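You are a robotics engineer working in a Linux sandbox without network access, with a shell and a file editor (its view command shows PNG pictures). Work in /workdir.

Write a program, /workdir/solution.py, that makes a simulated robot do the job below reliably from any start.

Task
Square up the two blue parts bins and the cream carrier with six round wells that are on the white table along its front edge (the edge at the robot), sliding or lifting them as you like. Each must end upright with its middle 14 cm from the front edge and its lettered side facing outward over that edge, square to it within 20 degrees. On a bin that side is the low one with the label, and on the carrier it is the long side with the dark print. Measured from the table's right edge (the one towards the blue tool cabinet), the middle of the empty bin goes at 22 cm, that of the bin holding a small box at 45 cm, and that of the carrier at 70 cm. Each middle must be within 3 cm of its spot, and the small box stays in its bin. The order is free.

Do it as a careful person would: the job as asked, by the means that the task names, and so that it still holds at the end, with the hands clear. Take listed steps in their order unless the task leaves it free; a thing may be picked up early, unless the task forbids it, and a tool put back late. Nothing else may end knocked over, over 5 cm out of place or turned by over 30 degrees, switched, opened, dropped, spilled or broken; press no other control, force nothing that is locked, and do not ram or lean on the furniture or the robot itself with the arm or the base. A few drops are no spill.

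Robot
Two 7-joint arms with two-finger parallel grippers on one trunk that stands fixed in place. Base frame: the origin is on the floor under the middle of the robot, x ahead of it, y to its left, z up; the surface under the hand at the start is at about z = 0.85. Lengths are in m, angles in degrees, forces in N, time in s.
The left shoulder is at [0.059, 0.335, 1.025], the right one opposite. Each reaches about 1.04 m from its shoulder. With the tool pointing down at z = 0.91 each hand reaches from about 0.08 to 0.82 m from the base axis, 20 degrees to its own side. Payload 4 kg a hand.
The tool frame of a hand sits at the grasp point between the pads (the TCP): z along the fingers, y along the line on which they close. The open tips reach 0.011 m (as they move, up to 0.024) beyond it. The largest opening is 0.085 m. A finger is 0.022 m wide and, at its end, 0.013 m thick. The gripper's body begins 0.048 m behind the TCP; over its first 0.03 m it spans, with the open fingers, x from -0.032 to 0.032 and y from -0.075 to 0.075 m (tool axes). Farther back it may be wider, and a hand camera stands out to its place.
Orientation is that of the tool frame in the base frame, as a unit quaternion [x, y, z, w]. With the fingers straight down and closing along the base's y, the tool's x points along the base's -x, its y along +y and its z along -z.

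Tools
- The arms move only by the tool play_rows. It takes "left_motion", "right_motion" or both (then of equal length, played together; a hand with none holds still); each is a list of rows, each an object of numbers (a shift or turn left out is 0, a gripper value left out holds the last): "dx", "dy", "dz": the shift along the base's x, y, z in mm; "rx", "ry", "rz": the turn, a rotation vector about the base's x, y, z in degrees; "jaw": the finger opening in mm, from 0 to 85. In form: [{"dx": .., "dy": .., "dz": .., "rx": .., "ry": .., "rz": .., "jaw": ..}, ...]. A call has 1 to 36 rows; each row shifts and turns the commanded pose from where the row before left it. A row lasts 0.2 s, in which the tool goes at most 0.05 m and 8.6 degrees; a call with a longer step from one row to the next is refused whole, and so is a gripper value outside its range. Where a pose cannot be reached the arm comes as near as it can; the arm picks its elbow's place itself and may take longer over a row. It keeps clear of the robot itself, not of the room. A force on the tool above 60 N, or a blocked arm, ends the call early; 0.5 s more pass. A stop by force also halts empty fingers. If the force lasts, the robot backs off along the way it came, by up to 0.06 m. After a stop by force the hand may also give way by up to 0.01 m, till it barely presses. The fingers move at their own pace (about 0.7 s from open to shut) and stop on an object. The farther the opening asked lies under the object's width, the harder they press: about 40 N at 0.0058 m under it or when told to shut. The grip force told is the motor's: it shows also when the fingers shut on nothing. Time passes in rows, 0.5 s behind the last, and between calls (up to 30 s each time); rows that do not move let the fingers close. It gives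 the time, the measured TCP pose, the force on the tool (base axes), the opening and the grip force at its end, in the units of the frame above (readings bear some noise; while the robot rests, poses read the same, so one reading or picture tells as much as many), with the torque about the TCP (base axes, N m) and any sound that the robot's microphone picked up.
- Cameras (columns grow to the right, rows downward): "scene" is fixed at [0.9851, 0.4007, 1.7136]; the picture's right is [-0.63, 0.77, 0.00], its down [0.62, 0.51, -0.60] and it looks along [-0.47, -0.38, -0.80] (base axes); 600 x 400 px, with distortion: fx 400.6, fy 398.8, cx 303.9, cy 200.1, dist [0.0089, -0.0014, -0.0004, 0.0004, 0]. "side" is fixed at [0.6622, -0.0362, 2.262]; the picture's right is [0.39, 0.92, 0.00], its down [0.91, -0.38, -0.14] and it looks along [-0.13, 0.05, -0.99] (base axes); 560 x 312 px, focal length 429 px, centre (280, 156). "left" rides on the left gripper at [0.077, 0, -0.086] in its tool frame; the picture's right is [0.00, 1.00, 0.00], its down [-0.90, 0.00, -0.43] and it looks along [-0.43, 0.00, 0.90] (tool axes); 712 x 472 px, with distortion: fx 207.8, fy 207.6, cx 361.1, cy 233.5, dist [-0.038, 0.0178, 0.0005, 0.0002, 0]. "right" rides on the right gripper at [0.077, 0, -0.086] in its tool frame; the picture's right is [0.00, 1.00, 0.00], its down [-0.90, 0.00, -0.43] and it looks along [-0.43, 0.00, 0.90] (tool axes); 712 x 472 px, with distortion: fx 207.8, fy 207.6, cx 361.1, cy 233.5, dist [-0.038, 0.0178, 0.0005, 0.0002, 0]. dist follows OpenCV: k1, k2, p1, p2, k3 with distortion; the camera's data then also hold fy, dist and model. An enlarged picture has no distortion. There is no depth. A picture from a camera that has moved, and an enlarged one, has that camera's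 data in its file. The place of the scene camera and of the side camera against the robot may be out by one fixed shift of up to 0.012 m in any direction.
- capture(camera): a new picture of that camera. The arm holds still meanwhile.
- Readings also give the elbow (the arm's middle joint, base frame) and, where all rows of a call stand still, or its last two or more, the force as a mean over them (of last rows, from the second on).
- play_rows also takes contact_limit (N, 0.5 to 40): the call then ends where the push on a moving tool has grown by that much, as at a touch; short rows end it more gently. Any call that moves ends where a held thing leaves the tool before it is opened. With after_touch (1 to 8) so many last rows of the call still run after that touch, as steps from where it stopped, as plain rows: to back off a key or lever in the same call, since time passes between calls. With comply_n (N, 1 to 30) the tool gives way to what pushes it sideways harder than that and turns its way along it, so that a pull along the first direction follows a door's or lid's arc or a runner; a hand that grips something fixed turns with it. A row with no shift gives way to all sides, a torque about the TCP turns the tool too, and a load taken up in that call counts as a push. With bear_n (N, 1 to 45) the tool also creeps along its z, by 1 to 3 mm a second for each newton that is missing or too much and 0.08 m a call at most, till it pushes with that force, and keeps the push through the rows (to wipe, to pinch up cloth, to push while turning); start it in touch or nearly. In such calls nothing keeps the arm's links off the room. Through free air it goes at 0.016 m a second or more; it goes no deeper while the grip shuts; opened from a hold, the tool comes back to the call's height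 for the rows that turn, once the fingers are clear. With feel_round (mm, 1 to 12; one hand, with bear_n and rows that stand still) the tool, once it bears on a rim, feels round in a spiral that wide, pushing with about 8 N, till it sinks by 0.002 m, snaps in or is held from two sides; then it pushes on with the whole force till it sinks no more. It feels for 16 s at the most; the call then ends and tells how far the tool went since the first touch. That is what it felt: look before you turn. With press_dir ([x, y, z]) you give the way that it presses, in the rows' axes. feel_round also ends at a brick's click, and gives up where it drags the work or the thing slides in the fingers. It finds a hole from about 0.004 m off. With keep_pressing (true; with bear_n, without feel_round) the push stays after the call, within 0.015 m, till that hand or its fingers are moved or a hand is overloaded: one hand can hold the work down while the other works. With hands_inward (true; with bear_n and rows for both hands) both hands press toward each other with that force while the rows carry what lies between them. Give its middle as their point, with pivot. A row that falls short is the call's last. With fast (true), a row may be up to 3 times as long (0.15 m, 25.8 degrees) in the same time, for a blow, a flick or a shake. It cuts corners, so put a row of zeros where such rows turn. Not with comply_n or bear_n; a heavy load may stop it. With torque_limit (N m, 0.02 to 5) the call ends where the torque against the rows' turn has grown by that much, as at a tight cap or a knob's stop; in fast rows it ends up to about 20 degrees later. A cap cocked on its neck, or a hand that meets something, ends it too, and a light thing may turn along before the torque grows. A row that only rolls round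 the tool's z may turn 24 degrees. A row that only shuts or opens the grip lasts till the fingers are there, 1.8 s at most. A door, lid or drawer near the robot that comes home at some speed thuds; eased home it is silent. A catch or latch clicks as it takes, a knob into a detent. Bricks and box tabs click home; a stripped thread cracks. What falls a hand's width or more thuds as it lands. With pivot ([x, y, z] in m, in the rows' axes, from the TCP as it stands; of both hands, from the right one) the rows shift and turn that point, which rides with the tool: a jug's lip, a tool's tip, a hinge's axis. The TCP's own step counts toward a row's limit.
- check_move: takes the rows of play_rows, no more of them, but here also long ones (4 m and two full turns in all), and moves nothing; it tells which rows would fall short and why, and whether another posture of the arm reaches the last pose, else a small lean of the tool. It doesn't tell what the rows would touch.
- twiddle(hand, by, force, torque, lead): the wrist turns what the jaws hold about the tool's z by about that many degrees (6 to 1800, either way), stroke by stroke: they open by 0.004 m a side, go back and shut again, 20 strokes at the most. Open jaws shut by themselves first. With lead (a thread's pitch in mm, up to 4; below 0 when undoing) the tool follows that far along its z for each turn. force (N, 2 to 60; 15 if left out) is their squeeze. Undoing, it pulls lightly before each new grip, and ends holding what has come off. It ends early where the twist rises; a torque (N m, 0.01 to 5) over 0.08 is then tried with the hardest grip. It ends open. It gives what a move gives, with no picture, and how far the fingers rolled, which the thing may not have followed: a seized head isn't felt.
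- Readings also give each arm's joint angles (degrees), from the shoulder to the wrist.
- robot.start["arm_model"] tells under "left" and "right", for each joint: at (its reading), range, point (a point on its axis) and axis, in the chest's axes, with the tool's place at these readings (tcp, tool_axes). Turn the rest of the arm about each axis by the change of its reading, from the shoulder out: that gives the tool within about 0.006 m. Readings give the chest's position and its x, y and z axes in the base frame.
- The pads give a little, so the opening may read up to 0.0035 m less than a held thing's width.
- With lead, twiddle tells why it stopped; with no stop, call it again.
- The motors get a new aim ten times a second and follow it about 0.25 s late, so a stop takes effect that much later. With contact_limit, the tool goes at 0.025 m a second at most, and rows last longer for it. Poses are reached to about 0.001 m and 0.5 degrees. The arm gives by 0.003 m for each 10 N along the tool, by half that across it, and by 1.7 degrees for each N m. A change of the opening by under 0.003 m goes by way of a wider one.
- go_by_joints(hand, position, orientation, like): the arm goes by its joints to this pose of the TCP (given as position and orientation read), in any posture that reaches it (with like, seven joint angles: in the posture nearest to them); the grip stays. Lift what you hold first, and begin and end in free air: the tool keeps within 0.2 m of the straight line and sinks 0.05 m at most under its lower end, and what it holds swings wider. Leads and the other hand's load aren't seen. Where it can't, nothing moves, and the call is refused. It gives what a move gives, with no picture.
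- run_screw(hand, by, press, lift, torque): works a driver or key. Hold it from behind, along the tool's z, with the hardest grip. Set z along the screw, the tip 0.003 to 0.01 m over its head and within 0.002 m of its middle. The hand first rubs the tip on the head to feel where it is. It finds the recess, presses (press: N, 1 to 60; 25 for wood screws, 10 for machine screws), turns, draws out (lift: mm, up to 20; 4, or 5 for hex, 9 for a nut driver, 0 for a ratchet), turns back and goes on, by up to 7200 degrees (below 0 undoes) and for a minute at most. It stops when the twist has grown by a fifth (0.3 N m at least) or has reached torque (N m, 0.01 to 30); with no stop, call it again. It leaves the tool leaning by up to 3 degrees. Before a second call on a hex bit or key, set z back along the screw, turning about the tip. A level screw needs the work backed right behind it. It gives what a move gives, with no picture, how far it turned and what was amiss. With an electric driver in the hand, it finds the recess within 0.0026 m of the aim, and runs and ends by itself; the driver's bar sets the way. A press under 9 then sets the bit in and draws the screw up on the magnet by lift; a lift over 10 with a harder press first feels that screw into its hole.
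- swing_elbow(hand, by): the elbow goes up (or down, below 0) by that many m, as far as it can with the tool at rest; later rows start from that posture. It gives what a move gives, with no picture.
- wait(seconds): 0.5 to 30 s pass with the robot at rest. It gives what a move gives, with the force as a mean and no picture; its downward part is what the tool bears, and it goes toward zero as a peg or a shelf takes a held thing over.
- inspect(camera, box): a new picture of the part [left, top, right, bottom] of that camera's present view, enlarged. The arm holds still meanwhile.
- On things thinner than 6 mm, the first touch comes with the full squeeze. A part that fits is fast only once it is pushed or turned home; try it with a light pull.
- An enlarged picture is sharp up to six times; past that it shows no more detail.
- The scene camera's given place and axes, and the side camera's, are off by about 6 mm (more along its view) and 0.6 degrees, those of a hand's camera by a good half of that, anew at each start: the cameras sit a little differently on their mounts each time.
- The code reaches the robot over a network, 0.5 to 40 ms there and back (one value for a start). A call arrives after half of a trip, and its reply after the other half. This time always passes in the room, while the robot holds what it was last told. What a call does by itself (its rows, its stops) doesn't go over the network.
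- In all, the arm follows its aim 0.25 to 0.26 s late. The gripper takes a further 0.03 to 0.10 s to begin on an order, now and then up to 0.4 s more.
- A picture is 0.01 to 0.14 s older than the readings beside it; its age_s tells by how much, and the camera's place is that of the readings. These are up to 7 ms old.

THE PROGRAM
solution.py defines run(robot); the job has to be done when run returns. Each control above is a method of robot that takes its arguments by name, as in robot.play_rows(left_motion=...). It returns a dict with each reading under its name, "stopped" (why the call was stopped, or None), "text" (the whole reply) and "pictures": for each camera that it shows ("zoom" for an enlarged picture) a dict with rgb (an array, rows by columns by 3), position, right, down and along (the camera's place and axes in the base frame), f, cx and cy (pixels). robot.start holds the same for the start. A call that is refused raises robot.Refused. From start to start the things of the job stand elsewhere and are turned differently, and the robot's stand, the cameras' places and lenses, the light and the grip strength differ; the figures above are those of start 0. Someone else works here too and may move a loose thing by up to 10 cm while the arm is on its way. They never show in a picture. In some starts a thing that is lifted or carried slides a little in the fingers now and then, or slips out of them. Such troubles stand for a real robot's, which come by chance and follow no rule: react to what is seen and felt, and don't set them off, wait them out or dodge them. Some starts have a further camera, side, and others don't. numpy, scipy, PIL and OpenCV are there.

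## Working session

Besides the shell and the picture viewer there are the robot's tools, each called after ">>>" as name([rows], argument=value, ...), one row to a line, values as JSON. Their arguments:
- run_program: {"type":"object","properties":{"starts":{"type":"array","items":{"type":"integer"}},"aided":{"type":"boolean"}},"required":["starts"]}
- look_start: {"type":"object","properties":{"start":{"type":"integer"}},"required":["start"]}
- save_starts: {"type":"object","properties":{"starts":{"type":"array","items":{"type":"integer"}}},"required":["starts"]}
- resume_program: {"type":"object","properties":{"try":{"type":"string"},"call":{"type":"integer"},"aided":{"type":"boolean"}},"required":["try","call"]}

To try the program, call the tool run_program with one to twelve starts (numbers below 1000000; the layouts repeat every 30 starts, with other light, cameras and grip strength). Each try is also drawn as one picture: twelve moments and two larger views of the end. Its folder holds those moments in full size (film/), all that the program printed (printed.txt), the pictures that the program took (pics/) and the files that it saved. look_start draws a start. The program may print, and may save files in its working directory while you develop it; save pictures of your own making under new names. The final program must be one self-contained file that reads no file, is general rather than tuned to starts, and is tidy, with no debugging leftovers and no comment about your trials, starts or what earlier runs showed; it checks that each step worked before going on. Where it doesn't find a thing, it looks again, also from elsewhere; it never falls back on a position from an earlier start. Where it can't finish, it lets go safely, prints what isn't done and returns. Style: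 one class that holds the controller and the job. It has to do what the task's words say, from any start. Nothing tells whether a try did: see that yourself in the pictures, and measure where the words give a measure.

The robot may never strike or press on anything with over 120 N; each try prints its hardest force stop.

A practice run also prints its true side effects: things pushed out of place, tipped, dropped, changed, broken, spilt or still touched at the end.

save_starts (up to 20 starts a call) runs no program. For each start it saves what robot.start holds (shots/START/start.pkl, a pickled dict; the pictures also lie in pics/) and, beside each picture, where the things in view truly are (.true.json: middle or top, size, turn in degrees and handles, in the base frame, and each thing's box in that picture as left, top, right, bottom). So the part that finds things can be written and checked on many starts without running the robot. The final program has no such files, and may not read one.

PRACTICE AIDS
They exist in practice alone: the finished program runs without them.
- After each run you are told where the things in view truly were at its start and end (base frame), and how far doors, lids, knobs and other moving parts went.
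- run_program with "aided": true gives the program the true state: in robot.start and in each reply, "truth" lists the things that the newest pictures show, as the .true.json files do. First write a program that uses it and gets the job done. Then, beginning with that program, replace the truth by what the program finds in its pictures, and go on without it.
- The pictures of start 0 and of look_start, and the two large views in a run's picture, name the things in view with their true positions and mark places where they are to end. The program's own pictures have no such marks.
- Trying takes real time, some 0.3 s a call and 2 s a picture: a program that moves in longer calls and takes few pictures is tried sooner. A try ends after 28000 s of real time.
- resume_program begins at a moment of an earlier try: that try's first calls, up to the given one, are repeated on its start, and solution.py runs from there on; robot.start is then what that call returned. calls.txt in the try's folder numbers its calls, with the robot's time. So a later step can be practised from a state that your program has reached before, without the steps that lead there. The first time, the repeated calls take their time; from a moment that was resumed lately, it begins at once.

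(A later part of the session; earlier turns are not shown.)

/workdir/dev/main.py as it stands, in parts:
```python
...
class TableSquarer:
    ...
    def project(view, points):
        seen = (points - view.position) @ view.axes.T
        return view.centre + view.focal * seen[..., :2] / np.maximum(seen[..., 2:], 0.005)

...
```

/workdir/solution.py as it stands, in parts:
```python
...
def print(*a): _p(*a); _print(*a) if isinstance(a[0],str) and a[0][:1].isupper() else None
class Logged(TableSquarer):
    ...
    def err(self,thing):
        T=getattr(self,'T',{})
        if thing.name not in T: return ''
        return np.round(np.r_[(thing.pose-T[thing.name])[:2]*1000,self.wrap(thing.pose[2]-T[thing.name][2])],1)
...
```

```bash
cd /workdir && wc -l dev/main.py && sed -n 1,340p dev/main.py
```

```text
822 dev/main.py
"""Squares up two parts bins and a cylinder carrier along the table's front edge.

The hand cameras find the table's corner and the three things. One thing at a time
is pinched, carried just above the table round whatever is in the way, and set down.
After every move everything is looked at afresh, until all three are seen in place.

A thing's pose is (x, y, yaw) in the base frame. In its own frame the lettered side
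faces -x, and z counts from the table. A hand's pose is (x, y, z, yaw, pitch, roll),
with all angles zero when it points straight down with its camera on the robot's side.
Lengths are in metres, angles in degrees.
"""
import itertools
from types import SimpleNamespace

import cv2
import numpy as np
from scipy import ndimage
from scipy.spatial.transform import Rotation

# The job.
TABLE_Z = 0.85
EMPTY_BIN, FULL_BIN, CARRIER = "empty bin", "bin with the box", "carrier"
FROM_FRONT = 0.14
FROM_RIGHT = {FULL_BIN: 0.45, EMPTY_BIN: 0.22, CARRIER: 0.70}
AIMED_FOR = (0.010, 5.0)        # distance and angle at which a thing is left alone
GOOD_ENOUGH = (0.020, 14.0)     # the task's limits, less what the cameras may be off
UNMOVED = (0.013, 8.0)          # how far two sightings of a thing at rest may differ
PATIENCE = 3                    # moves of one thing after which good enough will do
MAX_ROUNDS = 40

# The things. A grip is (x, y, direction of closing, cost).
BIN_PROFILE = [(0.071, 0.0), (0.071, 0.098), (-0.036, 0.098),
               (-0.079, 0.045), (-0.079, 0.018), (-0.056, 0.0)]
BIN_FACES = [np.array([(x, side, z) for x, z in BIN_PROFILE]) for side in (-0.0685, 0.0685)] + [
    np.array([(x0, -half, z0), (x0, half, z0), (x1, half, z1), (x1, -half, z1)])
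    for half, x0, z0, x1, z1 in [
        (0.0685, 0.071, 0.0, 0.071, 0.098),     # back wall
        (0.0685, 0.071, 0.0, -0.056, 0.0),      # floor
        (0.0685, -0.056, 0.0, -0.077, 0.018),   # bevel under the front
        (0.0685, -0.077, 0.018, -0.077, 0.045),  # low front wall
        (0.058, 0.071, 0.097, 0.079, 0.097),    # hanging lip, top
        (0.058, 0.079, 0.097, 0.079, 0.085)]]   # hanging lip, back
BIN_LABEL = np.array([(-0.077, -0.052, 0.018), (-0.077, 0.052, 0.018),
                      (-0.077, 0.052, 0.044), (-0.077, -0.052, 0.044)])
BOX_TOP = 0.085
CARRIER_TOP = 0.03
WELL_RADIUS = 0.025
WELLS = np.array([(x, y, CARRIER_TOP) for x in (-0.0355, 0.0355) for y in (-0.0705, 0.0, 0.0705)])
BIN_SHAPE = SimpleNamespace(
    half=(0.079, 0.070), grip_z=0.088, opening=0.028, held=(0.001, 0.015), min_fit=0.6,
    grips=[(x, y, 90, 4 * abs(x - 0.005))
           for x in (-0.015, 0.005, 0.025, 0.045) for y in (-0.0665, 0.0665)]
    + [(0.0735, y, 0, 0.4 + 4 * abs(y)) for y in (-0.025, 0.0, 0.025)])
CARRIER_SHAPE = SimpleNamespace(
    half=(0.070, 0.105), grip_z=0.034, opening=0.056, held=(0.018, 0.042), min_fit=0.5,
    grips=[(0.0, 0.0, 0, 0.0)]
    + [(x, y, 90, 1.0) for x in (-0.0355, 0.0355) for y in (-0.035, 0.035)])

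# The robot. Hand poses are those of the left hand; the right one's are mirrored.
HANDS = {"left": 1, "right": -1}
DOWN = Rotation.from_quat([0, 1, 0, 0])
SHOULDER = (0.059, 0.335, 1.025)
ARM_LENGTH, HAND_LENGTH = 0.735, 0.31
USUAL_POSTURE = (-10, 15, -30, 67, 8, 100, 150)
YAW_RANGE = (10, 325)
FULLY_OPEN = 0.085
FINGER = (0.022, 0.014)         # width and thickness
HAND_CORNERS = np.array([(x, side * y, z) for side in (-1, 1) for x, y, z in [
    (-0.032, 0.07, -0.048), (0.032, 0.07, -0.048), (0.1, 0.025, -0.075)]])   # body and camera
TIP_ROW = 250                   # of a hand camera's picture: the gripper lies below it
PARKED = (0.36, 0.42, 1.15)
VIEWPOINTS = [(0.45, 0.23, 1.18, 10, 4, 0), (0.57, 0.21, 1.18, 10, -22, 0),
              (0.42, 0.33, 1.18, 25, 12, 0), (0.60, 0.33, 1.14, 15, -15, 0),
              (0.42, 0.16, 1.15, 10, 0, 0), (0.56, 0.16, 1.13, 10, -25, 0)]
HOVER_Z = 1.01
LIFT = 0.016
FREE_PACE, CARRY_PACE, GENTLE_PACE = (0.04, 8.0), (0.012, 4.5), (0.005, 2.0)    # per row
TOUCH, SNAG = 7.0, 12.0         # newtons that stop a descent, and a carry

# The map of the table.
CELL = 0.005
MAP = np.stack(np.meshgrid(np.arange(0.1, 1.1, CELL), np.arange(-0.7, 0.8, CELL), [0.0],
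                           indexing="ij"), axis=-1)[:, :, 0]
ROOMY, TIGHT = 0.035, 0.012     # clearance that is wanted, and the least that will do
TALLEST = 0.125                 # of what stands near the things


class TableSquarer:
    """Looks at the table, plans and moves until the three things stand in their places."""

    def __init__(self, robot):
        self.robot = robot
        self.readings = robot.start
        self.mount_error = {}       # each hand camera's offset from its told place
        self.table = None           # pose of the table's front right corner
        self.things = {}
        self.clutter = None         # map of everything else that stands on the table
        self.carrier_yaw = None     # known once its print has been read
        self.moves = dict.fromkeys(FROM_RIGHT, 0)
        self.failed_grips = []

    # ---------------------------------------------------------------- the job

    def run(self):
        try:
            self.take_usual_posture()
            self.survey()
            idle_rounds = 0
            for _ in range(MAX_ROUNDS):
                if not self.unfinished() or idle_rounds == 2:
                    break
                idle_rounds = 0 if self.do_next_step() else idle_rounds + 1
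                self.survey()
        except self.robot.Refused as refusal:
            print("The robot refused a call:", refusal)
        self.report()

    def unfinished(self):
        """The things still to be seen to. The first moves of each aim for a close fit."""
        return [name for name, moves in self.moves.items()
                if not self.is_in_place(name, AIMED_FOR if moves < PATIENCE else GOOD_ENOUGH)]

    def is_in_place(self, name, limits):
        if name not in self.things or (name == CARRIER and self.carrier_yaw is None):
            return False
        return self.is_near(self.things[name].pose, self.goal(name), limits)

    def goal(self, name):
        return self.compose(self.table, (FROM_FRONT, FROM_RIGHT[name], 0))

    def do_next_step(self):
        """Reads the carrier's print if due, else moves the easiest thing. False if stuck."""
        if CARRIER in self.things and self.carrier_yaw is None and self.read_print():
            return True
        things = [self.things[name] for name in self.unfinished() if name in self.things]
        for destinations in (self.own_spot, self.spare_spots):
            routes = [self.plan_route(thing, goal)
                      for thing in things for goal in destinations(thing)]
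            for route in sorted(filter(None, routes), key=lambda route: route.cost):
                grip = self.choose_grip(route)
                if grip:
                    self.relocate(route, grip)
                    return True
        return False

    def relocate(self, route, grip):
        """Picks a thing up and takes it along its route, giving up where a check fails."""
        thing, hand = route.thing, grip.hand
        hover = self.backed_off(self.hand_on(thing.pose, grip))
        if not (self.move({hand: hover}, jaw=thing.shape.opening)
                and self.look_closely(thing, hand)):
            self.failed_grips.append(grip.key)
            return
        try:
            if not self.pinch(thing, grip):
                self.failed_grips.append(grip.key)
            elif self.carry(route, grip):
                self.moves[thing.name] += 1
        finally:
            self.let_go(grip)

    def pinch(self, thing, grip):
        """Lowers the fingers round the wall, shuts them and checks what they hold."""
        hand, target = grip.hand, self.hand_on(thing.pose, grip)
        if not (self.move({hand: self.backed_off(target)})
                and self.move({hand: target}, pace=CARRY_PACE, contact_limit=TOUCH)):
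            print(f"The fingers could not get round the {thing.name}.")
            return False
        if not self.look_closely(thing, hand, refine=False):
            return False
        self.set_jaw(hand, 0.0)
        if not self.is_holding(grip):
            print(f"The fingers missed the {thing.name}.")
            return False
        return True

    def carry(self, route, grip):
        """Lifts the pinched thing and carries it along its route. True if it arrived."""
        thing, hand = route.thing, grip.hand
        if thing.name == CARRIER:
            self.carrier_yaw = None
        start = self.hand_pose(hand)
        hold = self.relative(thing.pose, start[[0, 1, 3]])
        stops = [thing.pose, *route.stops[1:]]
        legs = [[start + (0, 0, LIFT / 2, 0, 0, 0), start + (0, 0, LIFT, 0, 0, 0)]]
        for here, there in zip(stops, stops[1:]):
            swing = np.radians(abs(there[2] - here[2])) * np.hypot(*hold[:2])
            count = np.ceil(max((np.hypot(*(there - here)[:2]) + swing) / CARRY_PACE[0],
                                abs(there[2] - here[2]) / CARRY_PACE[1]))
            legs.append([np.r_[x, y, start[2] + LIFT, yaw, start[4:]] for x, y, yaw in
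                         self.compose(np.linspace(here, there, int(count) + 1)[1:], hold)])
        for leg in filter(None, legs):
            if not (self.play({hand: leg}, contact_limit=SNAG) and self.is_holding(grip)):
                print(f"The {thing.name} slipped or met something on the way.")
                return False
        return True

    def let_go(self, grip):
        """Sets down what is held, opens the fingers and draws them out upward."""
        hand, pose = grip.hand, self.hand_pose(grip.hand)
        if self.is_holding(grip) and pose[2] > grip.z + 0.002:
            self.move({hand: np.r_[pose[:2], grip.z - 0.002, pose[3:]]},
                      pace=GENTLE_PACE, contact_limit=TOUCH)
        self.set_jaw(hand, grip.shape.opening)
        self.move({hand: self.backed_off(self.hand_pose(hand))}, pace=CARRY_PACE)

    def is_holding(self, grip):
        least, most = grip.shape.held
        return least <= self.readings[grip.hand + "_finger_gap"] <= most

    def report(self):
        for name in FROM_RIGHT:
            if name not in self.things:
                print(f"Not done: the {name} was not found.")
                continue
            ahead, across, yaw = self.relative(self.table, self.things[name].pose)
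            verdict = "Done" if self.is_in_place(name, GOOD_ENOUGH) else "Not done"
            print(f"{verdict}: the {name} is {100 * ahead:.1f} cm from the front edge and "
                  f"{100 * across:.1f} cm from the right edge, turned {self.wrap(yaw):.1f} deg.")

    # --------------------------------------------------------------- planning

    def own_spot(self, thing):
        unread = thing.name == CARRIER and self.carrier_yaw is None
        return [] if unread else [self.goal(thing.name)]

    def spare_spots(self, thing):
        """A free place, within easy reach and off the others' spots, to put a thing for now."""
        if self.moves[thing.name] >= PATIENCE:
            return []
        room = self.clearance_map(thing, [(self.goal(name), self.shape_of(name))
                                          for name in FROM_RIGHT if name != thing.name])
        spots = self.compose(self.table, np.array(list(itertools.product(
            np.arange(0.13, 0.4, 0.02), np.arange(0.13, 1.0, 0.02), [0.0]))))
        spots[:, 2] = thing.pose[2]
        shift = np.linalg.norm((spots - thing.pose)[:, :2], axis=1)
        free = self.clearance(room, spots, self.outline(thing.shape)) > TIGHT
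        order = np.argsort(shift + spots[:, 0])
        return list(spots[order][(free & (shift > 0.05))[order]][:1])

    def plan_route(self, thing, goal):
        """The best way to the goal by one stop, turning before, at or after it; or None."""
        start, outline = thing.pose, self.outline(thing.shape)
        turn = self.wrap(goal[2] - start[2])
        goal = np.r_[goal[:2], start[2] + turn]
        low, high = np.minimum(start, goal) - 0.15, np.maximum(start, goal) + 0.15
        vias = np.array(list(itertools.product(*map(np.arange, low[:2], high[:2], (0.025, 0.025)))))
        on_table = self.relative(self.table, np.c_[vias, np.zeros(len(vias))])[:, :2].min(axis=1)
        vias = [start[:2], (start + goal)[:2] / 2, goal[:2], *vias[on_table > 0.11]]
        stops = np.array([[start, (*via, start[2] + a * turn), (*via, start[2] + b * turn), goal]
                          for via in vias
                          for a, b in itertools.combinations_with_replacement((0, 0.5, 1), 2)])
        poses = np.linspace(stops[:, :-1], stops[:, 1:], 18, axis=2).reshape(len(stops), -1, 3)
        room = self.clearance_map(thing)
        gaps = self.clearance(room, poses, outline)
        steps = np.linalg.norm(np.diff(poses, axis=1) * (1, 1, 0.002), axis=2)
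        lack = np.maximum(1 - gaps / ROOMY, 0)
        costs = (steps * (1 + 8 * lack[:, 1:])).sum(axis=1) + 2 * lack.max(axis=1)
        best = np.argmin(costs)
        if gaps[best].min() < min(TIGHT, gaps[best, 0] - CELL / 2) or gaps[best, -1] < TIGHT:
            return None
        return SimpleNamespace(thing=thing, stops=stops[best], poses=poses[best], room=room,
                               cost=costs[best])

    def choose_grip(self, route):
        """The best grip with which an arm can follow the whole route; or None."""
        for grip in sorted(self.grips(route), key=lambda grip: grip.cost)[:12]:
            path = [self.hand_on(pose, grip) for pose in route.poses[::-3][::-1]]
            first = self.hand_on(route.stops[0], grip)
            if self.can_follow(grip.hand, [self.backed_off(first), first, *path,
                                           self.backed_off(path[-1])]):
                return grip
        return None

    def grips(self, route):
        """Yields each way to pinch the thing that suits the wrist, the arm and the room."""
        thing, shape = route.thing, route.thing.shape
        for (x, y, closing, cost), hand, half_turns, pitch in itertools.product(
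                shape.grips, HANDS, range(-5, 6), (0, -18, 18)):
            grip = SimpleNamespace(
                hand=hand, shape=shape, hold=(x, y, closing - 90 + 180 * half_turns),
                z=TABLE_Z + shape.grip_z, pitch=pitch, key=(thing.name, x, y))
            yaws = HANDS[hand] * (route.stops[:, 2] + grip.hold[2])
            spare_turn = min(yaws.min() - YAW_RANGE[0], YAW_RANGE[1] - yaws.max())
            if spare_turn < 0:
                continue
            stretch = max(self.stretch(hand, self.backed_off(self.hand_on(pose, grip)))
                          for pose in route.stops)
            gap = self.hand_clearance(route, grip)
            if stretch < 0.99 and gap > 0.002:
                grip.cost = (cost + max(1 - gap / 0.02, 0) + 0.7 * (pitch != 0)
                             + 0.3 * stretch + 6 * max(stretch - 0.93, 0)
                             + 0.2 * max(1 - spare_turn / 30, 0) + yaws.min() / 3000
                             + 0.2 * self.failed_grips.count(grip.key))
                yield grip

    def hand_clearance(self, route, grip):
        """The least room that the fingers and the low parts of the hand have on a route."""
        pose = self.hand_on((0, 0, 0), grip)
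        opened, shut, corners = (
            pose[:3] - (0, 0, TABLE_Z) + self.orientation(pose).apply(points) for points in (
                self.finger_outline(grip.shape.opening), self.finger_outline(grip.shape.held[0]),
                HAND_CORNERS))
        carried = np.concatenate([shut, corners[corners[:, 2] < TALLEST]])
        to_content = np.linalg.norm(opened[:, None, :2] - route.thing.content, axis=2)
        return min(self.clearance(route.room, route.stops[[0, -1]], opened).min(),
                   self.clearance(route.room, route.poses, carried).min(),
                   to_content.min(initial=ROOMY))

    def hand_on(self, pose, grip):
        """The pose of the hand that holds a thing at this pose."""
        x, y, yaw = self.compose(pose, grip.hold)
        return np.array([x, y, grip.z, yaw, grip.pitch, 0.0])

    def backed_off(self, pose):
        """A hand's pose drawn back along its fingers to the height at which it hovers."""
        along = self.orientation(pose).apply((0, 0, 1))
        return np.r_[pose[:3] + along * (HOVER_Z - pose[2]) / along[2], pose[3:]]

    def stretch(self, hand, pose):
        """How much of the arm's length a pose takes up."""
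        wrist = pose[:3] - self.orientation(pose).apply((0, 0, HAND_LENGTH))
        return np.linalg.norm(wrist - np.multiply(SHOULDER, (1, HANDS[hand], 1))) / ARM_LENGTH

    def clearance_map(self, thing, reserved=()):
        """Each cell's distance from everything but this thing; below zero inside of it."""
        taken = self.clutter.copy()
        others = [(other.pose, other.shape) for other in self.things.values() if other is not thing]
        for pose, shape in [*others, *reserved]:
            taken |= (abs(self.relative(pose, MAP)[..., :2]) < shape.half).all(axis=-1)
        outside, inside = map(ndimage.distance_transform_edt, (~taken, taken))
        return CELL * np.where(taken, 0.5 - inside, outside - 0.5)

    def clearance(self, room, poses, points):
        """The least clearance of a thing's points, at each of these poses."""
        cells = np.rint((self.place(poses, points)[..., :2] - MAP[0, 0, :2]) / CELL).astype(int)
        cells = np.clip(cells, 0, np.array(room.shape) - 1)
        return room[cells[..., 0], cells[..., 1]].min(axis=-1)

    @staticmethod
```

```bash
cd /workdir && sed -n 340,800p dev/main.py; cat dev/mk.sh; cat dev/wrap.py
```

```text
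    @staticmethod
    def shape_of(name):
        return CARRIER_SHAPE if name == CARRIER else BIN_SHAPE

    @staticmethod
    def outline(shape):
        grid = np.array(list(itertools.product(np.linspace(-1, 1, 9), repeat=2)))
        rim = grid[abs(grid).max(axis=1) == 1]
        return np.c_[rim * shape.half, np.zeros(len(rim))]

    @staticmethod
    def finger_outline(gap):
        return np.array([(x * FINGER[0] / 2, side * (gap / 2 + depth), 0) for x in (-1, 0, 1)
                         for side in (-1, 1) for depth in (0, FINGER[1])])

    # ---------------------------------------------------------------- looking

    def survey(self):
        """Finds the table, the things and the clutter; tries further viewpoints if need be."""
        views = []
        for number, viewpoint in enumerate(VIEWPOINTS):
            self.move({hand: self.mirrored(viewpoint, hand) for hand in HANDS}, jaw=FULLY_OPEN)
            views = views[-2:] + [self.look(hand) for hand in HANDS]
            if number > 0 and self.understand(views):
                break
        self.park()

    def understand(self, views):
        """Takes the state of the table from these views. True if nothing is missing."""
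        for hand in HANDS.keys() - self.mount_error.keys():
            self.calibrate(hand, [view for view in views if view.hand == hand])
        if self.table is None:
            self.table = self.find_table(views)
        if self.table is None:
            return False
        self.things = {thing.name: thing
                       for thing in self.find_bins(views) + self.find_carrier(views)}
        self.clutter = self.find_clutter(views)
        return len(self.things) == len(FROM_RIGHT)

    def look_closely(self, thing, hand, refine=True):
        """A close view of a thing; None if the thing is not where it was thought to be."""
        view = self.look(hand)
        if thing.name == CARRIER:
            pose, fit = self.fit_carrier([view], thing.pose)
        else:
            pose, fit = self.fit_bin([view], thing.pose, [
                other.pose for other in self.things.values()
                if other.shape is BIN_SHAPE and other is not thing])
        if fit < thing.shape.min_fit / 2 or not self.is_near(pose, thing.pose, UNMOVED):
            print(f"The {thing.name} is not where it was seen; looking again.")
            return None
        if refine:
            thing.pose = pose
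        return view

    def read_print(self):
        """Learns which way the carrier's print faces. False if no long side can be seen."""
        carrier = self.things[CARRIER]
        if self.relative(carrier.pose, (0, 0, 0))[0] > 0:
            carrier.pose[2] += 180
        x, y, yaw = self.compose(carrier.pose, (-0.135, 0, 0))
        hand = "left" if y > 0 else "right"
        yaw = HANDS[hand] * np.clip((HANDS[hand] * yaw + 90) % 360 - 90, *YAW_RANGE)
        viewpoint = np.array([x, y, HOVER_Z + 0.03, yaw, -15, 0])
        if not (self.can_follow(hand, [viewpoint]) and self.move({hand: viewpoint})):
            return False
        view = self.look_closely(carrier, hand)
        if view:
            ink = self.ink_on_front(carrier.pose, view)
            if np.isnan(ink):
                return False
            self.carrier_yaw = carrier.pose[2] + (0 if ink > 0.1 else 180)
        return True

    def ink_on_front(self, pose, view):
        """How much more fine dark print the middle of the carrier's front has than its ends."""
        across, up = np.arange(-0.09, 0.09, 0.0005), np.arange(0.008, 0.026, 0.0005)
        face = self.place(pose, np.array([(-CARRIER_SHAPE.half[0], y, z)
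                                          for z in up for y in across]))
        pixels, size = self.project(view, face), view.grey.shape[::-1]
        box = np.r_[pixels.min(axis=0) - 15, pixels.max(axis=0) + 15]
        if (box < 0).any() or (box[2:] > size).any():
            return np.nan
        zoom = self.robot.inspect(camera=view.hand, box=box.astype(int).tolist())["pictures"]["zoom"]
        strip = self.sample(self.camera(zoom, view.hand), np.log(zoom["rgb"].mean(axis=2) + 1),
                            face).reshape(len(up), -1)
        if np.isnan(strip).any():
            return np.nan
        strokes = ndimage.black_tophat(strip, size=(1, 25))
        by_row = (strokes[:, abs(across) < 0.035].mean(axis=1)
                  - strokes[:, abs(across) > 0.05].mean(axis=1))
        return ndimage.uniform_filter1d(by_row, 8).max()

    def look(self, hand):
        """A hand camera's picture, freed of distortion and colour cast, with what it shows."""
        picture = self.robot.capture(camera=hand)["pictures"][hand]
        view = self.camera(picture, hand)
        lens = np.array([[view.focal[0], 0, view.centre[0]],
                         [0, view.focal[1], view.centre[1]], [0, 0, 1]])
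        rgba = np.dstack([picture["rgb"], np.ones(picture["rgb"].shape[:2])]).astype(np.float32)
        rgba = cv2.undistort(rgba, lens, np.array(picture.get("dist", np.zeros(5)), float))
        upper = rgba[:TIP_ROW - 50, 180:-180, :3].reshape(-1, 3)
        level = upper.mean(axis=1)
        bright = (level >= np.percentile(level, 70)) & (level <= np.percentile(level, 95))
        red, green, blue = np.moveaxis(rgba[..., :3] / np.median(upper[bright], axis=0), 2, 0) + 0.01
        view.raw = np.log((red + green + blue) / 3)
        blueness = np.clip((1 - np.maximum(red, green) / blue - 0.24) / 0.08, -1, 1)
        gripper = (view.raw < np.log(0.3)) & (blueness < 0)
        gripper[:TIP_ROW] = False
        hidden = ndimage.binary_dilation(gripper, iterations=4) | (rgba[..., 3] < 0.99)
        view.grey, view.blue, view.cream, view.redness = (
            np.where(hidden, np.nan, image).astype(np.float32) for image in
            (view.raw, blueness, np.log(green / blue), np.log(red / green)))
        return view

    def camera(self, picture, hand):
        pose = self.hand_pose(hand)
        view = SimpleNamespace(
            hand=hand, tcp=pose[:3], tool=self.orientation(pose),
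            axes=np.array([picture["right"], picture["down"], picture["along"]]),
            focal=np.array([picture["f"], picture.get("fy", picture["f"])]),
            centre=np.array([picture["cx"], picture["cy"]]))
        view.position = picture["position"] + self.mount_error.get(hand, np.zeros(3)) @ view.axes
        return view

    def calibrate(self, hand, views):
        """Finds where a hand's camera truly sits, from where it sees the open finger tips."""
        along, half, tip, inner = np.linspace(0, 1, 12)[:, None], 0.011, 0.011, FULLY_OPEN / 2
        edges = [((half, inner + 0.001, tip), (half, inner + 0.010, tip), (0, 0, 1)),
                 ((half - 0.002, inner, tip), (-half + 0.004, inner, tip), (0, 0, 1)),
                 ((-half, inner, tip - 0.006), (-half, inner, tip - 0.030), (0, -1, 0))]
        points, outward = (np.concatenate(part) for part in zip(*[
            ((start + along * np.subtract(end, start)) * (1, side, 1),
             np.tile(np.multiply(normal, (1, side, 1)), (len(along), 1)))
            for start, end, normal in edges for side in (-1, 1)]))

        def sharpness(errors, width):
            total = 0
            for view in views:
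                shift = view.tcp - (np.asarray(errors) @ view.axes)[..., None, :]
                outside, inside = (
                    self.sample(view, np.exp(view.raw), shift + view.tool.apply(points + step))
                    for step in (width * outward, -width * outward))
                total = total + np.clip(outside - inside, -0.3, 0.5).mean(axis=-1)
            return total

        trials = np.array(list(itertools.product(*[np.arange(-limit, limit, 0.001)
                                                   for limit in (0.012, 0.012, 0.018)])))
        error = trials[np.argmax(sharpness(trials, 0.002))]
        error = self.climb(lambda error: sharpness(error, 0.0009), error, (0.001,) * 3, 4)
        self.mount_error[hand] = error
        for view in views:
            view.position = view.position + error @ view.axes

    def find_table(self, views):
        """The pose of the table's front right corner; None if its edges don't show."""
        def search(frame, inward, along, shifts, turns, depths):
            """Of the frames near this one, that which lies on the longest clear edge."""
            frames = self.compose(frame, [shift * inward + (0, 0, turn)
                                          for shift in shifts for turn in turns])
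            line, votes = along[:, None] * inward[[1, 0, 2]], []
            for view in views:
                inside, outside = (np.array([
                    self.sample(view, view.grey, self.place(frames, line + sign * depth * inward))
                    for depth in depths]) for sign in (1, -1))
                inside, outside = inside.min(axis=0), outside.max(axis=0)
                votes.append(np.tanh(np.maximum(inside - outside, 0) / 0.25)
                             * (inside > np.log(0.55)))
            lengths = np.nansum(self.known_mean(np.array(votes)), axis=1) * (along[1] - along[0])
            return frames[np.argmax(lengths)], lengths.max()

        ahead, leftward, _ = np.eye(3)
        front, side = np.arange(-0.5, 0.5, 0.015), np.arange(0.02, 0.4, 0.01)
        rough, fine, nudges = (0.006, 0.016, 0.03), (0.0015,), np.arange(-0.008, 0.008, 0.001)
        frame, front_seen = search((0, 0.15, 0), ahead, front, np.arange(0.1, 0.6, 0.004),
                                   range(-12, 13), rough)
        frame, _ = search(frame, ahead, front, nudges, np.arange(-1.2, 1.2, 0.1), fine)
        frame, side_seen = search(frame, leftward, side, np.arange(-0.85, -0.25, 0.003), [0], rough)
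        frame, _ = search(frame, leftward, side, nudges, [0], fine)
        return frame if front_seen > 0.4 and side_seen > 0.1 else None

    def find_bins(self, views):
        """The bins that show, named by whether the small box is in them."""
        poses = []
        for _ in range(2):
            blue = self.known_mean(np.array([
                self.sample(view, self.unexplained_blue(view, poses), MAP + (0, 0, TABLE_Z + z))
                for view in views for z in (0.01, 0.05, 0.09)]))
            blue = ndimage.uniform_filter(np.where(self.table_cells(), np.nan_to_num(blue), -1), 22)
            x, y, _ = MAP[np.unravel_index(np.argmax(blue), blue.shape)]
            poses.append(self.fit_bin(views, (x, y, 0), poses, turns=range(0, 360, 45))[0])
        fits = [0, 0]
        for index in (0, 1):
            poses[index], fits[index] = self.fit_bin(views, poses[index], [poses[1 - index]],
                                                     turns=range(0, 360, 90))
        bins = [SimpleNamespace(shape=BIN_SHAPE, pose=pose, fit=fit)
                for pose, fit in zip(poses, fits) if fit >= BIN_SHAPE.min_fit]
        for found in bins:
            found.filling, found.content = self.bin_content(views, found.pose)
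        bins.sort(key=lambda found: found.filling)
        for found in bins:
            found.name = FULL_BIN if found is bins[-1] and found.filling > 0.11 else EMPTY_BIN
        return [] if len(bins) == 2 and bins[0].name == bins[1].name else bins

    def fit_bin(self, views, guess, others, turns=(0,)):
        """The pose near the guess at which a bin covers the most blue, and how well it fits."""
        images = [self.unexplained_blue(view, others) for view in views]
        weights = [np.nan_to_num(image) for image in images]

        def covered(pose):
            total = 0.0
            for view, weight in zip(views, weights):
                window, mask = self.silhouette(view, pose, BIN_FACES, label=True)
                total += weight[window][mask].sum()
            return total

        pose = max((self.climb(covered, np.add(guess, (0, 0, turn)), (0.01, 0.01, 10), 2)
                    for turn in turns), key=covered)
        pose = self.climb(covered, pose, (0.004, 0.004, 3), 4)
        inner, outer = [], []
        for view, image in zip(views, images):
            window, mask = self.silhouette(view, pose, BIN_FACES, label=True)
            pixel = np.linalg.norm(view.position - (*pose[:2], TABLE_Z + BOX_TOP)) / view.focal[0]
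            for band, region in ((inner, mask), (outer, ~mask)):
                depth = pixel * (ndimage.distance_transform_edt(region) - 1)
                band.extend(image[window][(depth > 0.0015) & (depth < 0.009)])
        fit = (self.known_mean(np.array(inner), 100) - self.known_mean(np.array(outer), 100)) / 2
        return pose, float(np.nan_to_num(fit))

    def unexplained_blue(self, view, bin_poses):
        """A view's blueness, from -1 to 1; unknown where these bins stand."""
        blue = view.blue.copy()
        for pose in bin_poses:
            window, mask = self.silhouette(view, pose, BIN_FACES)
            blue[window][ndimage.binary_dilation(mask, iterations=2)] = np.nan
        return blue

    def bin_content(self, views, pose):
        """How much of a bin's opening is not blue, and where, in the bin's own frame."""
        cells = np.array(list(itertools.product(np.arange(-0.054, 0.061, 0.003),
                                                np.arange(-0.06, 0.061, 0.003), [BOX_TOP])))
        votes = []
        for view in views:
            window, mask = self.silhouette(view, pose, BIN_FACES, label=True)
            pale = np.full_like(view.blue, np.nan)
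            pale[window] = np.where(ndimage.binary_erosion(mask, iterations=2),
                                    (1 - view.blue[window]) / 2, np.nan)
            votes.append(self.sample(view, pale, self.place(pose, cells)))
        pale = np.nan_to_num(self.known_mean(np.array(votes)))
        return pale.mean(), cells[pale > 0.7, :2]

    def find_carrier(self, views):
        """The carrier, if it shows: six dark wells in a cream top."""
        radius = CELL * np.hypot(*np.mgrid[-8:9, -8:9])
        disc, ring = (shape / shape.sum() for shape in (
            radius < 0.6 * WELL_RADIUS, abs(radius - WELL_RADIUS - 0.006) < 0.003))
        votes, top = [], MAP + (0, 0, TABLE_Z + CARRIER_TOP)
        for view in views:
            grey, cream = self.sample(view, view.grey, top), self.sample(view, view.cream, top)
            depth = ndimage.convolve(grey, ring) - ndimage.convolve(grey, disc)
            votes.append(np.clip(depth / 0.5, 0, 1)
                         * np.clip((ndimage.convolve(cream, ring) - 0.03) / 0.06, 0, 1))
        wells = np.nan_to_num(self.known_mean(np.array(votes))) * self.table_cells()
        yaws = np.arange(0, 180, 4)
        scores = np.array([
            sum(np.roll(wells, -np.rint(offset[:2] / CELL).astype(int), axis=(0, 1))
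                for offset in self.place((0, 0, yaw), WELLS)) for yaw in yaws])
        turn, row, column = np.unravel_index(np.argmax(scores), scores.shape)
        pose, fit = self.fit_carrier(views, (*MAP[row, column, :2], yaws[turn]))
        if fit < CARRIER_SHAPE.min_fit:
            return []
        if self.carrier_yaw is not None and abs(self.wrap(pose[2] - self.carrier_yaw)) > 90:
            pose[2] -= 180
        return [SimpleNamespace(name=CARRIER, shape=CARRIER_SHAPE, pose=pose, fit=fit,
                                content=np.zeros((0, 2)))]

    def fit_carrier(self, views, guess):
        """The pose near the guess at which the wells' rims are sharpest, and how well it fits."""
        angles = np.radians(np.arange(0, 360, 15))
        spokes = np.c_[np.cos(angles), np.sin(angles), 0 * angles]

        def contrast(pose, width):
            top, well = (self.place(pose, (WELLS[:, None] + radius * spokes).reshape(-1, 3))
                         for radius in (WELL_RADIUS + width, WELL_RADIUS - width))
            return np.array([self.sample(view, view.grey, top) - self.sample(view, view.grey, well)
                             for view in views])

        pose = np.array(guess, float)
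        for width in (0.007, 0.002):
            pose = self.climb(lambda pose: np.nansum(np.clip(contrast(pose, width), -0.4, 0.4)),
                              pose, (width, width, 400 * width), 4)
        fit = self.known_mean(np.clip(contrast(pose, 0.005) / 0.25, -1, 1).ravel(), 30)
        return pose, float(np.nan_to_num(fit))

    def find_clutter(self, views):
        """The cells of the table where the views see something other than it and the things."""
        votes = []
        for view in views:
            foreign = ((view.grey < np.log(0.5)) | (view.redness > 0.25)).astype(float)
            foreign[np.isnan(view.grey)] = np.nan
            foreign[TIP_ROW:] = np.nan
            for thing in self.things.values():
                faces = BIN_FACES if thing.shape is BIN_SHAPE else [np.concatenate(
                    [self.outline(thing.shape) + (0, 0, z) for z in (0, CARRIER_TOP)])]
                window, mask = self.silhouette(view, thing.pose, faces)
                foreign[window][ndimage.binary_dilation(mask, iterations=4)] = np.nan
            votes.append(self.sample(view, foreign, MAP + (0, 0, TABLE_Z + 0.005)))
        taken = (np.nan_to_num(self.known_mean(np.array(votes))) > 0.6) & self.table_cells()
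        return ndimage.binary_opening(ndimage.binary_closing(taken), np.ones((5, 5)))

    def table_cells(self):
        return self.relative(self.table, MAP)[..., :2].min(axis=-1) > 0

    def silhouette(self, view, pose, faces, label=False):
        """A window of the picture, and the mask in it that a thing's faces cover."""
        pixels = self.project(view, self.place(pose, np.concatenate(faces)))
        size = np.array(view.grey.shape[::-1])
        low = np.clip(pixels.min(axis=0) - 12, 0, size - 1).astype(int)
        high = np.clip(pixels.max(axis=0) + 12, low + 1, size).astype(int)
        mask = np.zeros((high - low)[::-1], np.uint8)
        for face in np.split(pixels, np.cumsum([len(face) for face in faces])[:-1]):
            cv2.fillConvexPoly(mask, cv2.convexHull(np.int32(16 * (face - low))), 1, shift=4)
        if label and self.relative(pose, view.position)[0] < BIN_LABEL[0, 0]:
            face = self.project(view, self.place(pose, BIN_LABEL))
            cv2.fillConvexPoly(mask, np.int32(16 * (face - low)), 0, shift=4)
        return np.s_[low[1]:high[1], low[0]:high[0]], mask.astype(bool)

    @staticmethod
    def project(view, points):
        seen = (points - view.position) @ view.axes.T
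        return view.centre + view.focal * seen[..., :2] / np.maximum(seen[..., 2:], 0.005)

    def sample(self, view, image, points):
        """An image's values where it shows these points; NaN outside of it."""
        pixels = self.project(view, points)
        return ndimage.map_coordinates(image, [pixels[..., 1], pixels[..., 0]], order=1, cval=np.nan)

    # ----------------------------------------------------------------- moving

    def take_usual_posture(self):
        """Brings an arm that starts in an odd posture into the one that the plans assume."""
        for hand in HANDS:
            if abs(np.subtract(self.readings[hand + "_joint angles"], USUAL_POSTURE)).max() < 80:
                continue
            self.park()
            target = self.mirrored((*PARKED, 20, 0, 0), hand)
            try:
                self.readings = self.robot.go_by_joints(
                    hand=hand, position=target[:3].tolist(),
                    orientation=self.orientation(target).as_quat().tolist(),
                    like=list(USUAL_POSTURE))
            except self.robot.Refused:
                print(f"The {hand} arm keeps the posture that it has.")

    def park(self):
        """Moves both hands up and out to their own sides."""
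        yaws = {hand: max(side * self.hand_pose(hand)[3], 20) for hand, side in HANDS.items()}
        self.move({hand: self.mirrored((*PARKED, yaw, 0, 0), hand) for hand, yaw in yaws.items()})

    def move(self, targets, pace=FREE_PACE, jaw=None, **guards):
        """Takes the hands straight to these poses. True if they got there undisturbed."""
        for _ in range(2):
            count = max(self.steps(self.hand_pose(hand), target, pace)
                        for hand, target in targets.items())
            if not self.play({hand: np.linspace(self.hand_pose(hand), target, count + 1)[1:]
                              for hand, target in targets.items()}, jaw, **guards):
                return False
            if all(self.steps(self.hand_pose(hand), target, (0.005, 2.0)) == 1
                   for hand, target in targets.items()):
                return True
        return False

    def play(self, paths, jaw=None, **guards):
        """Takes the hands through these poses, one to a row. False if a call was stopped."""
        motions = {hand + "_motion": self.rows(hand, [*path, path[-1]], jaw)
                   for hand, path in paths.items()}
        for first in range(0, max(map(len, motions.values())), 36):
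            try:
                self.readings = self.robot.play_rows(
                    **{name: rows[first:first + 36] for name, rows in motions.items()}, **guards)
            except self.robot.Refused as refusal:
                print("The robot refused a move:", refusal)
                return False
            if self.readings["stopped"]:
                return False
        return True

    def set_jaw(self, hand, opening):
        self.readings = self.robot.play_rows(**{hand + "_motion": [{"jaw": 1000 * opening}, {}]})

    def can_follow(self, hand, path):
        """Whether the arm reaches all these poses, one after the other, from where it is."""
        start = self.hand_pose(hand)
        approach = np.linspace(start, path[0], self.steps(start, path[0], (0.2, 45)) + 1)[1:]
        reply = self.robot.check_move(**{hand + "_motion": self.rows(hand, [*approach, *path[1:]])})
        return "fall short" not in reply["text"]

    def rows(self, hand, path, jaw=None):
        poses, rows = [self.hand_pose(hand), *path], []
        for here, there in zip(poses, poses[1:]):
            turn = (self.orientation(there) * self.orientation(here).inv()).as_rotvec(degrees=True)
            row = dict(zip(("dx", "dy", "dz", "rx", "ry", "rz"),
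                           np.r_[1000 * (there - here)[:3], turn].tolist()))
            rows.append(row if jaw is None else {**row, "jaw": 1000 * jaw})
        return rows

    def hand_pose(self, hand):
        """A hand's measured pose; its yaw counts whole turns as the last joint does."""
        turn = Rotation.from_quat(self.readings[hand + "_orientation"]) * DOWN.inv()
        yaw, pitch, roll = turn.as_euler("ZYX", degrees=True)
        by_joint = HANDS[hand] * (160 - self.readings[hand + "_joint angles"][6])
        return np.r_[self.readings[hand + "_position"], by_joint + self.wrap(yaw - by_joint),
                     pitch, roll]

    @staticmethod
    def orientation(pose):
        return Rotation.from_euler("ZYX", pose[3:], degrees=True) * DOWN

    @staticmethod
    def mirrored(pose, hand):
        return np.multiply(pose, (1, HANDS[hand], 1, HANDS[hand], 1, 1))

    @staticmethod
    def steps(here, there, pace):
        """How many rows the way between two hand poses takes at this pace."""
        way = np.subtract(there, here)
        return int(np.ceil(max(np.linalg.norm(way[:3]) / pace[0],
                               np.linalg.norm(way[3:]) / pace[1], 1)))

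    # ------------------------------------------------------------- arithmetic

    @staticmethod
    def wrap(angle):
        return (angle + 180) % 360 - 180

    def is_near(self, pose, other, limits):
        return (np.hypot(*(pose - other)[:2]) <= limits[0]
                and abs(self.wrap(pose[2] - other[2])) <= limits[1])

    @staticmethod
    def compose(frame, pose):
        """Poses given in a frame, in the base frame."""
        (x, y, yaw), (u, v, turn) = (np.moveaxis(np.asarray(part, float), -1, 0)
                                     for part in (frame, pose))
        cos, sin = np.cos(np.radians(yaw)), np.sin(np.radians(yaw))
        return np.stack([x + cos * u - sin * v, y + sin * u + cos * v, yaw + turn], axis=-1)

    def relative(self, frame, pose):
        """Poses given in the base frame, in another frame."""
        return self.compose((0, 0, -frame[2]), np.subtract(pose, (frame[0], frame[1], 0)))

    def place(self, poses, points):
        """A thing's own points in the base frame, for each of these poses."""
        placed = self.compose(np.asarray(poses)[..., None, :], points)
        placed[..., 2] = TABLE_Z + points[:, 2]
        return placed

    @staticmethod
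    def known_mean(values, least=1):
        """The mean over the first axis of what is not NaN; NaN where too little is known."""
#!/bin/bash
cd /workdir; cat dev/main.py dev/wrap.py > solution.py


# ---- dev only
import time as _time, pickle as _pickle
_F=[]
def _p(*a): _F.append(' '.join(map(str,a)))
import builtins as _b; _print=_b.print
def print(*a): _p(*a); _print(*a) if isinstance(a[0],str) and a[0][:1].isupper() else None
class Logged(TableSquarer):
    LOG=[]
    def truth(self, reply):
        o={}
        for t in reply.get('truth') or []:
            if 'centre' not in t: continue
            n={0.14:FULL_BIN,0.138:EMPTY_BIN}.get(t['size'][0]) if 'parts bin' in t['name'] else CARRIER if 'carrier' in t['name'] else None
            if n: o[n]=np.array([*t['centre'][:2],t['yaw']+90])
        return o
    def err(self,thing):
        T=getattr(self,'T',{})
        if thing.name not in T: return ''
        return np.round(np.r_[(thing.pose-T[thing.name])[:2]*1000,self.wrap(thing.pose[2]-T[thing.name][2])],1)
    def look(self,hand):
        cap=self.robot.capture
        class P:
            def __init__(s,r): s.r=r
            def __getattr__(s,k): return getattr(s.r,k)
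            def capture(s,**k):
                r=cap(**k); self.T={**getattr(self,'T',{}),**self.truth(r)}
                self.LOG.append((hand,r,self.readings,dict(self.mount_error),{n:t.pose.copy() for n,t in self.things.items()}))
                return r
        rb=self.robot; self.robot=P(rb)
        try: return super().look(hand)
        finally: self.robot=rb
    def survey(self):
        t=_time.process_time(); super().survey()
        print('survey t=%.0f cpu %.1f'%(self.readings['time'],_time.process_time()-t),*[f"{n[:5]} {np.round(self.relative(self.table,t.pose),3)} e{self.err(t)} f{t.fit:.2f} fill {getattr(t,'filling',0):.2f} |" for n,t in self.things.items()])
    def fit_bin(self,views,*a,**k):
        r=super().fit_bin(views,*a,**k); self.lastfit=r; return r
    def fit_carrier(self,views,*a,**k):
        r=super().fit_carrier(views,*a,**k); self.lastfit=r; return r
    def look_closely(self,thing,hand,**k):
        b=thing.pose.copy(); ok=super().look_closely(thing,hand,**k)
        print('  close',thing.name[:5],bool(ok),'d',np.round((self.lastfit[0]-b)*[1000,1000,1],1),'fit %.2f'%self.lastfit[1],'e',self.err(thing),'pic',len(self.LOG)); return ok
    def ink_on_front(self,*a):
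        r=super().ink_on_front(*a); print('  ink %.3f'%r); return r
    def relocate(self,route,grip):
        print('move',route.thing.name[:5],grip.hand,'hold',np.round(grip.hold,3),'pitch',grip.pitch,'gcost %.2f rcost %.2f'%(grip.cost,route.cost),np.round(route.stops,2).tolist())
        super().relocate(route,grip)
    def play(self,paths,jaw=None,**g):
        ok=super().play(paths,jaw,**g)
        if not ok: print('  STOP',self.readings['stopped'],{h:np.round(self.hand_pose(h),3) for h in paths})
        if g:
            h=list(paths)[0]
            print('    gap %.4f'%self.readings[h+'_finger_gap'],'F',self.readings[h+'_force'],'T',self.readings[h+'_ft_torque'],'z %.3f'%self.readings[h+'_position'][2], 'sound' in self.readings and self.readings['sound'] or '')
        return ok
    def can_follow(self,hand,path):
        ok=super().can_follow(hand,path)
        if not ok: print('  cannot follow',hand,np.round(path[0],2),np.round(path[-1],2))
        return ok
def run(robot):
    np.set_printoptions(suppress=True,linewidth=200)
    c=Logged(robot); c.LOG=[]
    try: c.run()
    finally:
        _pickle.dump(c.LOG,open('log.pkl','wb'))
        print('time',c.readings['time']); open('dev.txt','w').write('\n'.join(_F)+'\n'); _F.clear()
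```

```bash
cd /workdir && sed -n 798,825p dev/main.py; awk 'length>100{print FILENAME": "FNR": "$0}' dev/main.py; cat dev/stress.py | head -60
```

```text
    @staticmethod
    def known_mean(values, least=1):
        """The mean over the first axis of what is not NaN; NaN where too little is known."""
        count = np.isfinite(values).sum(axis=0)
        return np.where(count >= least, np.nansum(values, axis=0) / np.maximum(count, 1), np.nan)

    @staticmethod
    def climb(score, start, steps, halvings):
        """Climbs to a nearby peak of a score, axis by axis, in ever smaller steps."""
        best, moves = np.array(start, float), np.vstack([np.diag(steps), -np.diag(steps)])
        height = score(best)
        for scale in 0.5 ** np.arange(halvings):
            for _ in range(30):
                before = height
                for move in scale * moves:
                    trial = score(best + move)
                    if trial > height:
                        best, height = best + move, trial
                if height == before:
                    break
        return best


def run(robot):
    TableSquarer(robot).run()
dev/main.py: 424:         zoom = self.robot.inspect(camera=view.hand, box=box.astype(int).tolist())["pictures"]["zoom"]
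dev/main.py: 445:         red, green, blue = np.moveaxis(rgba[..., :3] / np.median(upper[bright], axis=0), 2, 0) + 0.01
dev/main.py: 676:         return ndimage.map_coordinates(image, [pixels[..., 1], pixels[..., 0]], order=1, cval=np.nan)

# ---- stress: first put things in awkward places (table frame), then do the job
SCEN={
 (0.675,-0.213):[(CARRIER,(0.47,0.80,50)),(EMPTY_BIN,(0.46,0.14,200))],          # start 5: far
 (0.721,-0.232):[(CARRIER,(0.25,0.75,185)),(EMPTY_BIN,(0.48,0.16,100))],         # start 13: blank side, far bin
 (0.583,-0.273):[(FULL_BIN,(0.14,0.25,120)),(EMPTY_BIN,(0.15,0.45,-100))],       # start 14: swapped
 (0.6,-0.291):[(CARRIER,(0.27,0.58,50)),(EMPTY_BIN,(0.22,0.18,160))],          # start 18: crowded
 (0.611,-0.351):[(FULL_BIN,(0.35,0.36,50)),(CARRIER,(0.38,0.66,95))],            # start 17: near the cylinders
 (0.598,-0.334):[(EMPTY_BIN,(0.40,0.075,0)),(FULL_BIN,(0.19,0.40,180)),(CARRIER,(0.2,0.85,-60))],  # start 29
}
class Stress(Logged):
    def setup(self):
        T=self.truth(self.robot.start); e=T[EMPTY_BIN]
        key=min(SCEN,key=lambda k:np.hypot(k[0]-e[0],k[1]-e[1]))
        self.take_usual_posture(); self.survey(); self.read_print(); self.survey()
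        for name,pose in SCEN[key]:
            for _ in range(5):
                goal=self.compose(self.table,pose); th=self.things[name]
                if np.hypot(*(goal-th.pose)[:2])<0.02: break
                if name==CARRIER and self.carrier_yaw is None: self.read_print(); self.survey(); th=self.things[name]
                route=self.plan_route(th,goal); grip=route and self.choose_grip(route)
                if not grip: print('No setup move',name,route is not None); break
                self.relocate(route,grip); self.survey()
        print('SETUP over',{n[:5]:np.round(self.relative(self.table,t.pose),2).tolist() for n,t in self.things.items()})
        self.moves=dict.fromkeys(FROM_RIGHT,0); self.carrier_yaw=None
def run(robot):
    np.set_printoptions(suppress=True,linewidth=200)
    c=Stress(robot); c.LOG=[]
    try: c.setup(); c.run()
    finally:
        _pickle.dump(c.LOG,open('log.pkl','wb'))
        print('time',c.readings['time']); open('dev.txt','w').write('\n'.join(_F)+'\n'); _F.clear()
```

```bash
cd /workdir && python - <<'E'
s=open('dev/main.py').read()
s=s.replace('''        zoom = self.robot.inspect(camera=view.hand, box=box.astype(int).tolist())["pictures"]["zoom"]
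''','''        reply = self.robot.inspect(camera=view.hand, box=box.astype(int).tolist())
        zoom = reply["pictures"]["zoom"]
''')
s=s.replace('''        red, green, blue = np.moveaxis(rgba[..., :3] / np.median(upper[bright], axis=0), 2, 0) + 0.01
''','''        white = np.median(upper[bright], axis=0)
        red, green, blue = np.moveaxis(rgba[..., :3] / white, 2, 0) + 0.01
''')
s=s.replace('''        pixels = self.project(view, points)
        return ndimage.map_coordinates(image, [pixels[..., 1], pixels[..., 0]], order=1, cval=np.nan)
''','''        columns, rows = np.moveaxis(self.project(view, points), -1, 0)
        return ndimage.map_coordinates(image, [rows, columns], order=1, cval=np.nan)
''')
open('dev/main.py','w').write(s)
E
awk 'length>100{print FILENAME": "FNR": "$0}' dev/main.py; python -m pyflakes dev/main.py 2>&1 | head; bash dev/mk.sh
# dev variant: on some starts, force the fallback viewpoints
cat >> solution.py <<'E'

_und=Logged.understand
def _u(self,views):
    ok=_und(self,views)
    self._n=getattr(self,'_n',0)+1
    print('  understand',self._n,ok,*[f"{n[:5]} e{self.err(t)} f{t.fit:.2f} |" for n,t in self.things.items()])
    if self._n<5 : return False
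    return ok
Logged.understand=_u
E
```

```text
python3.13: No module named pyflakes
```

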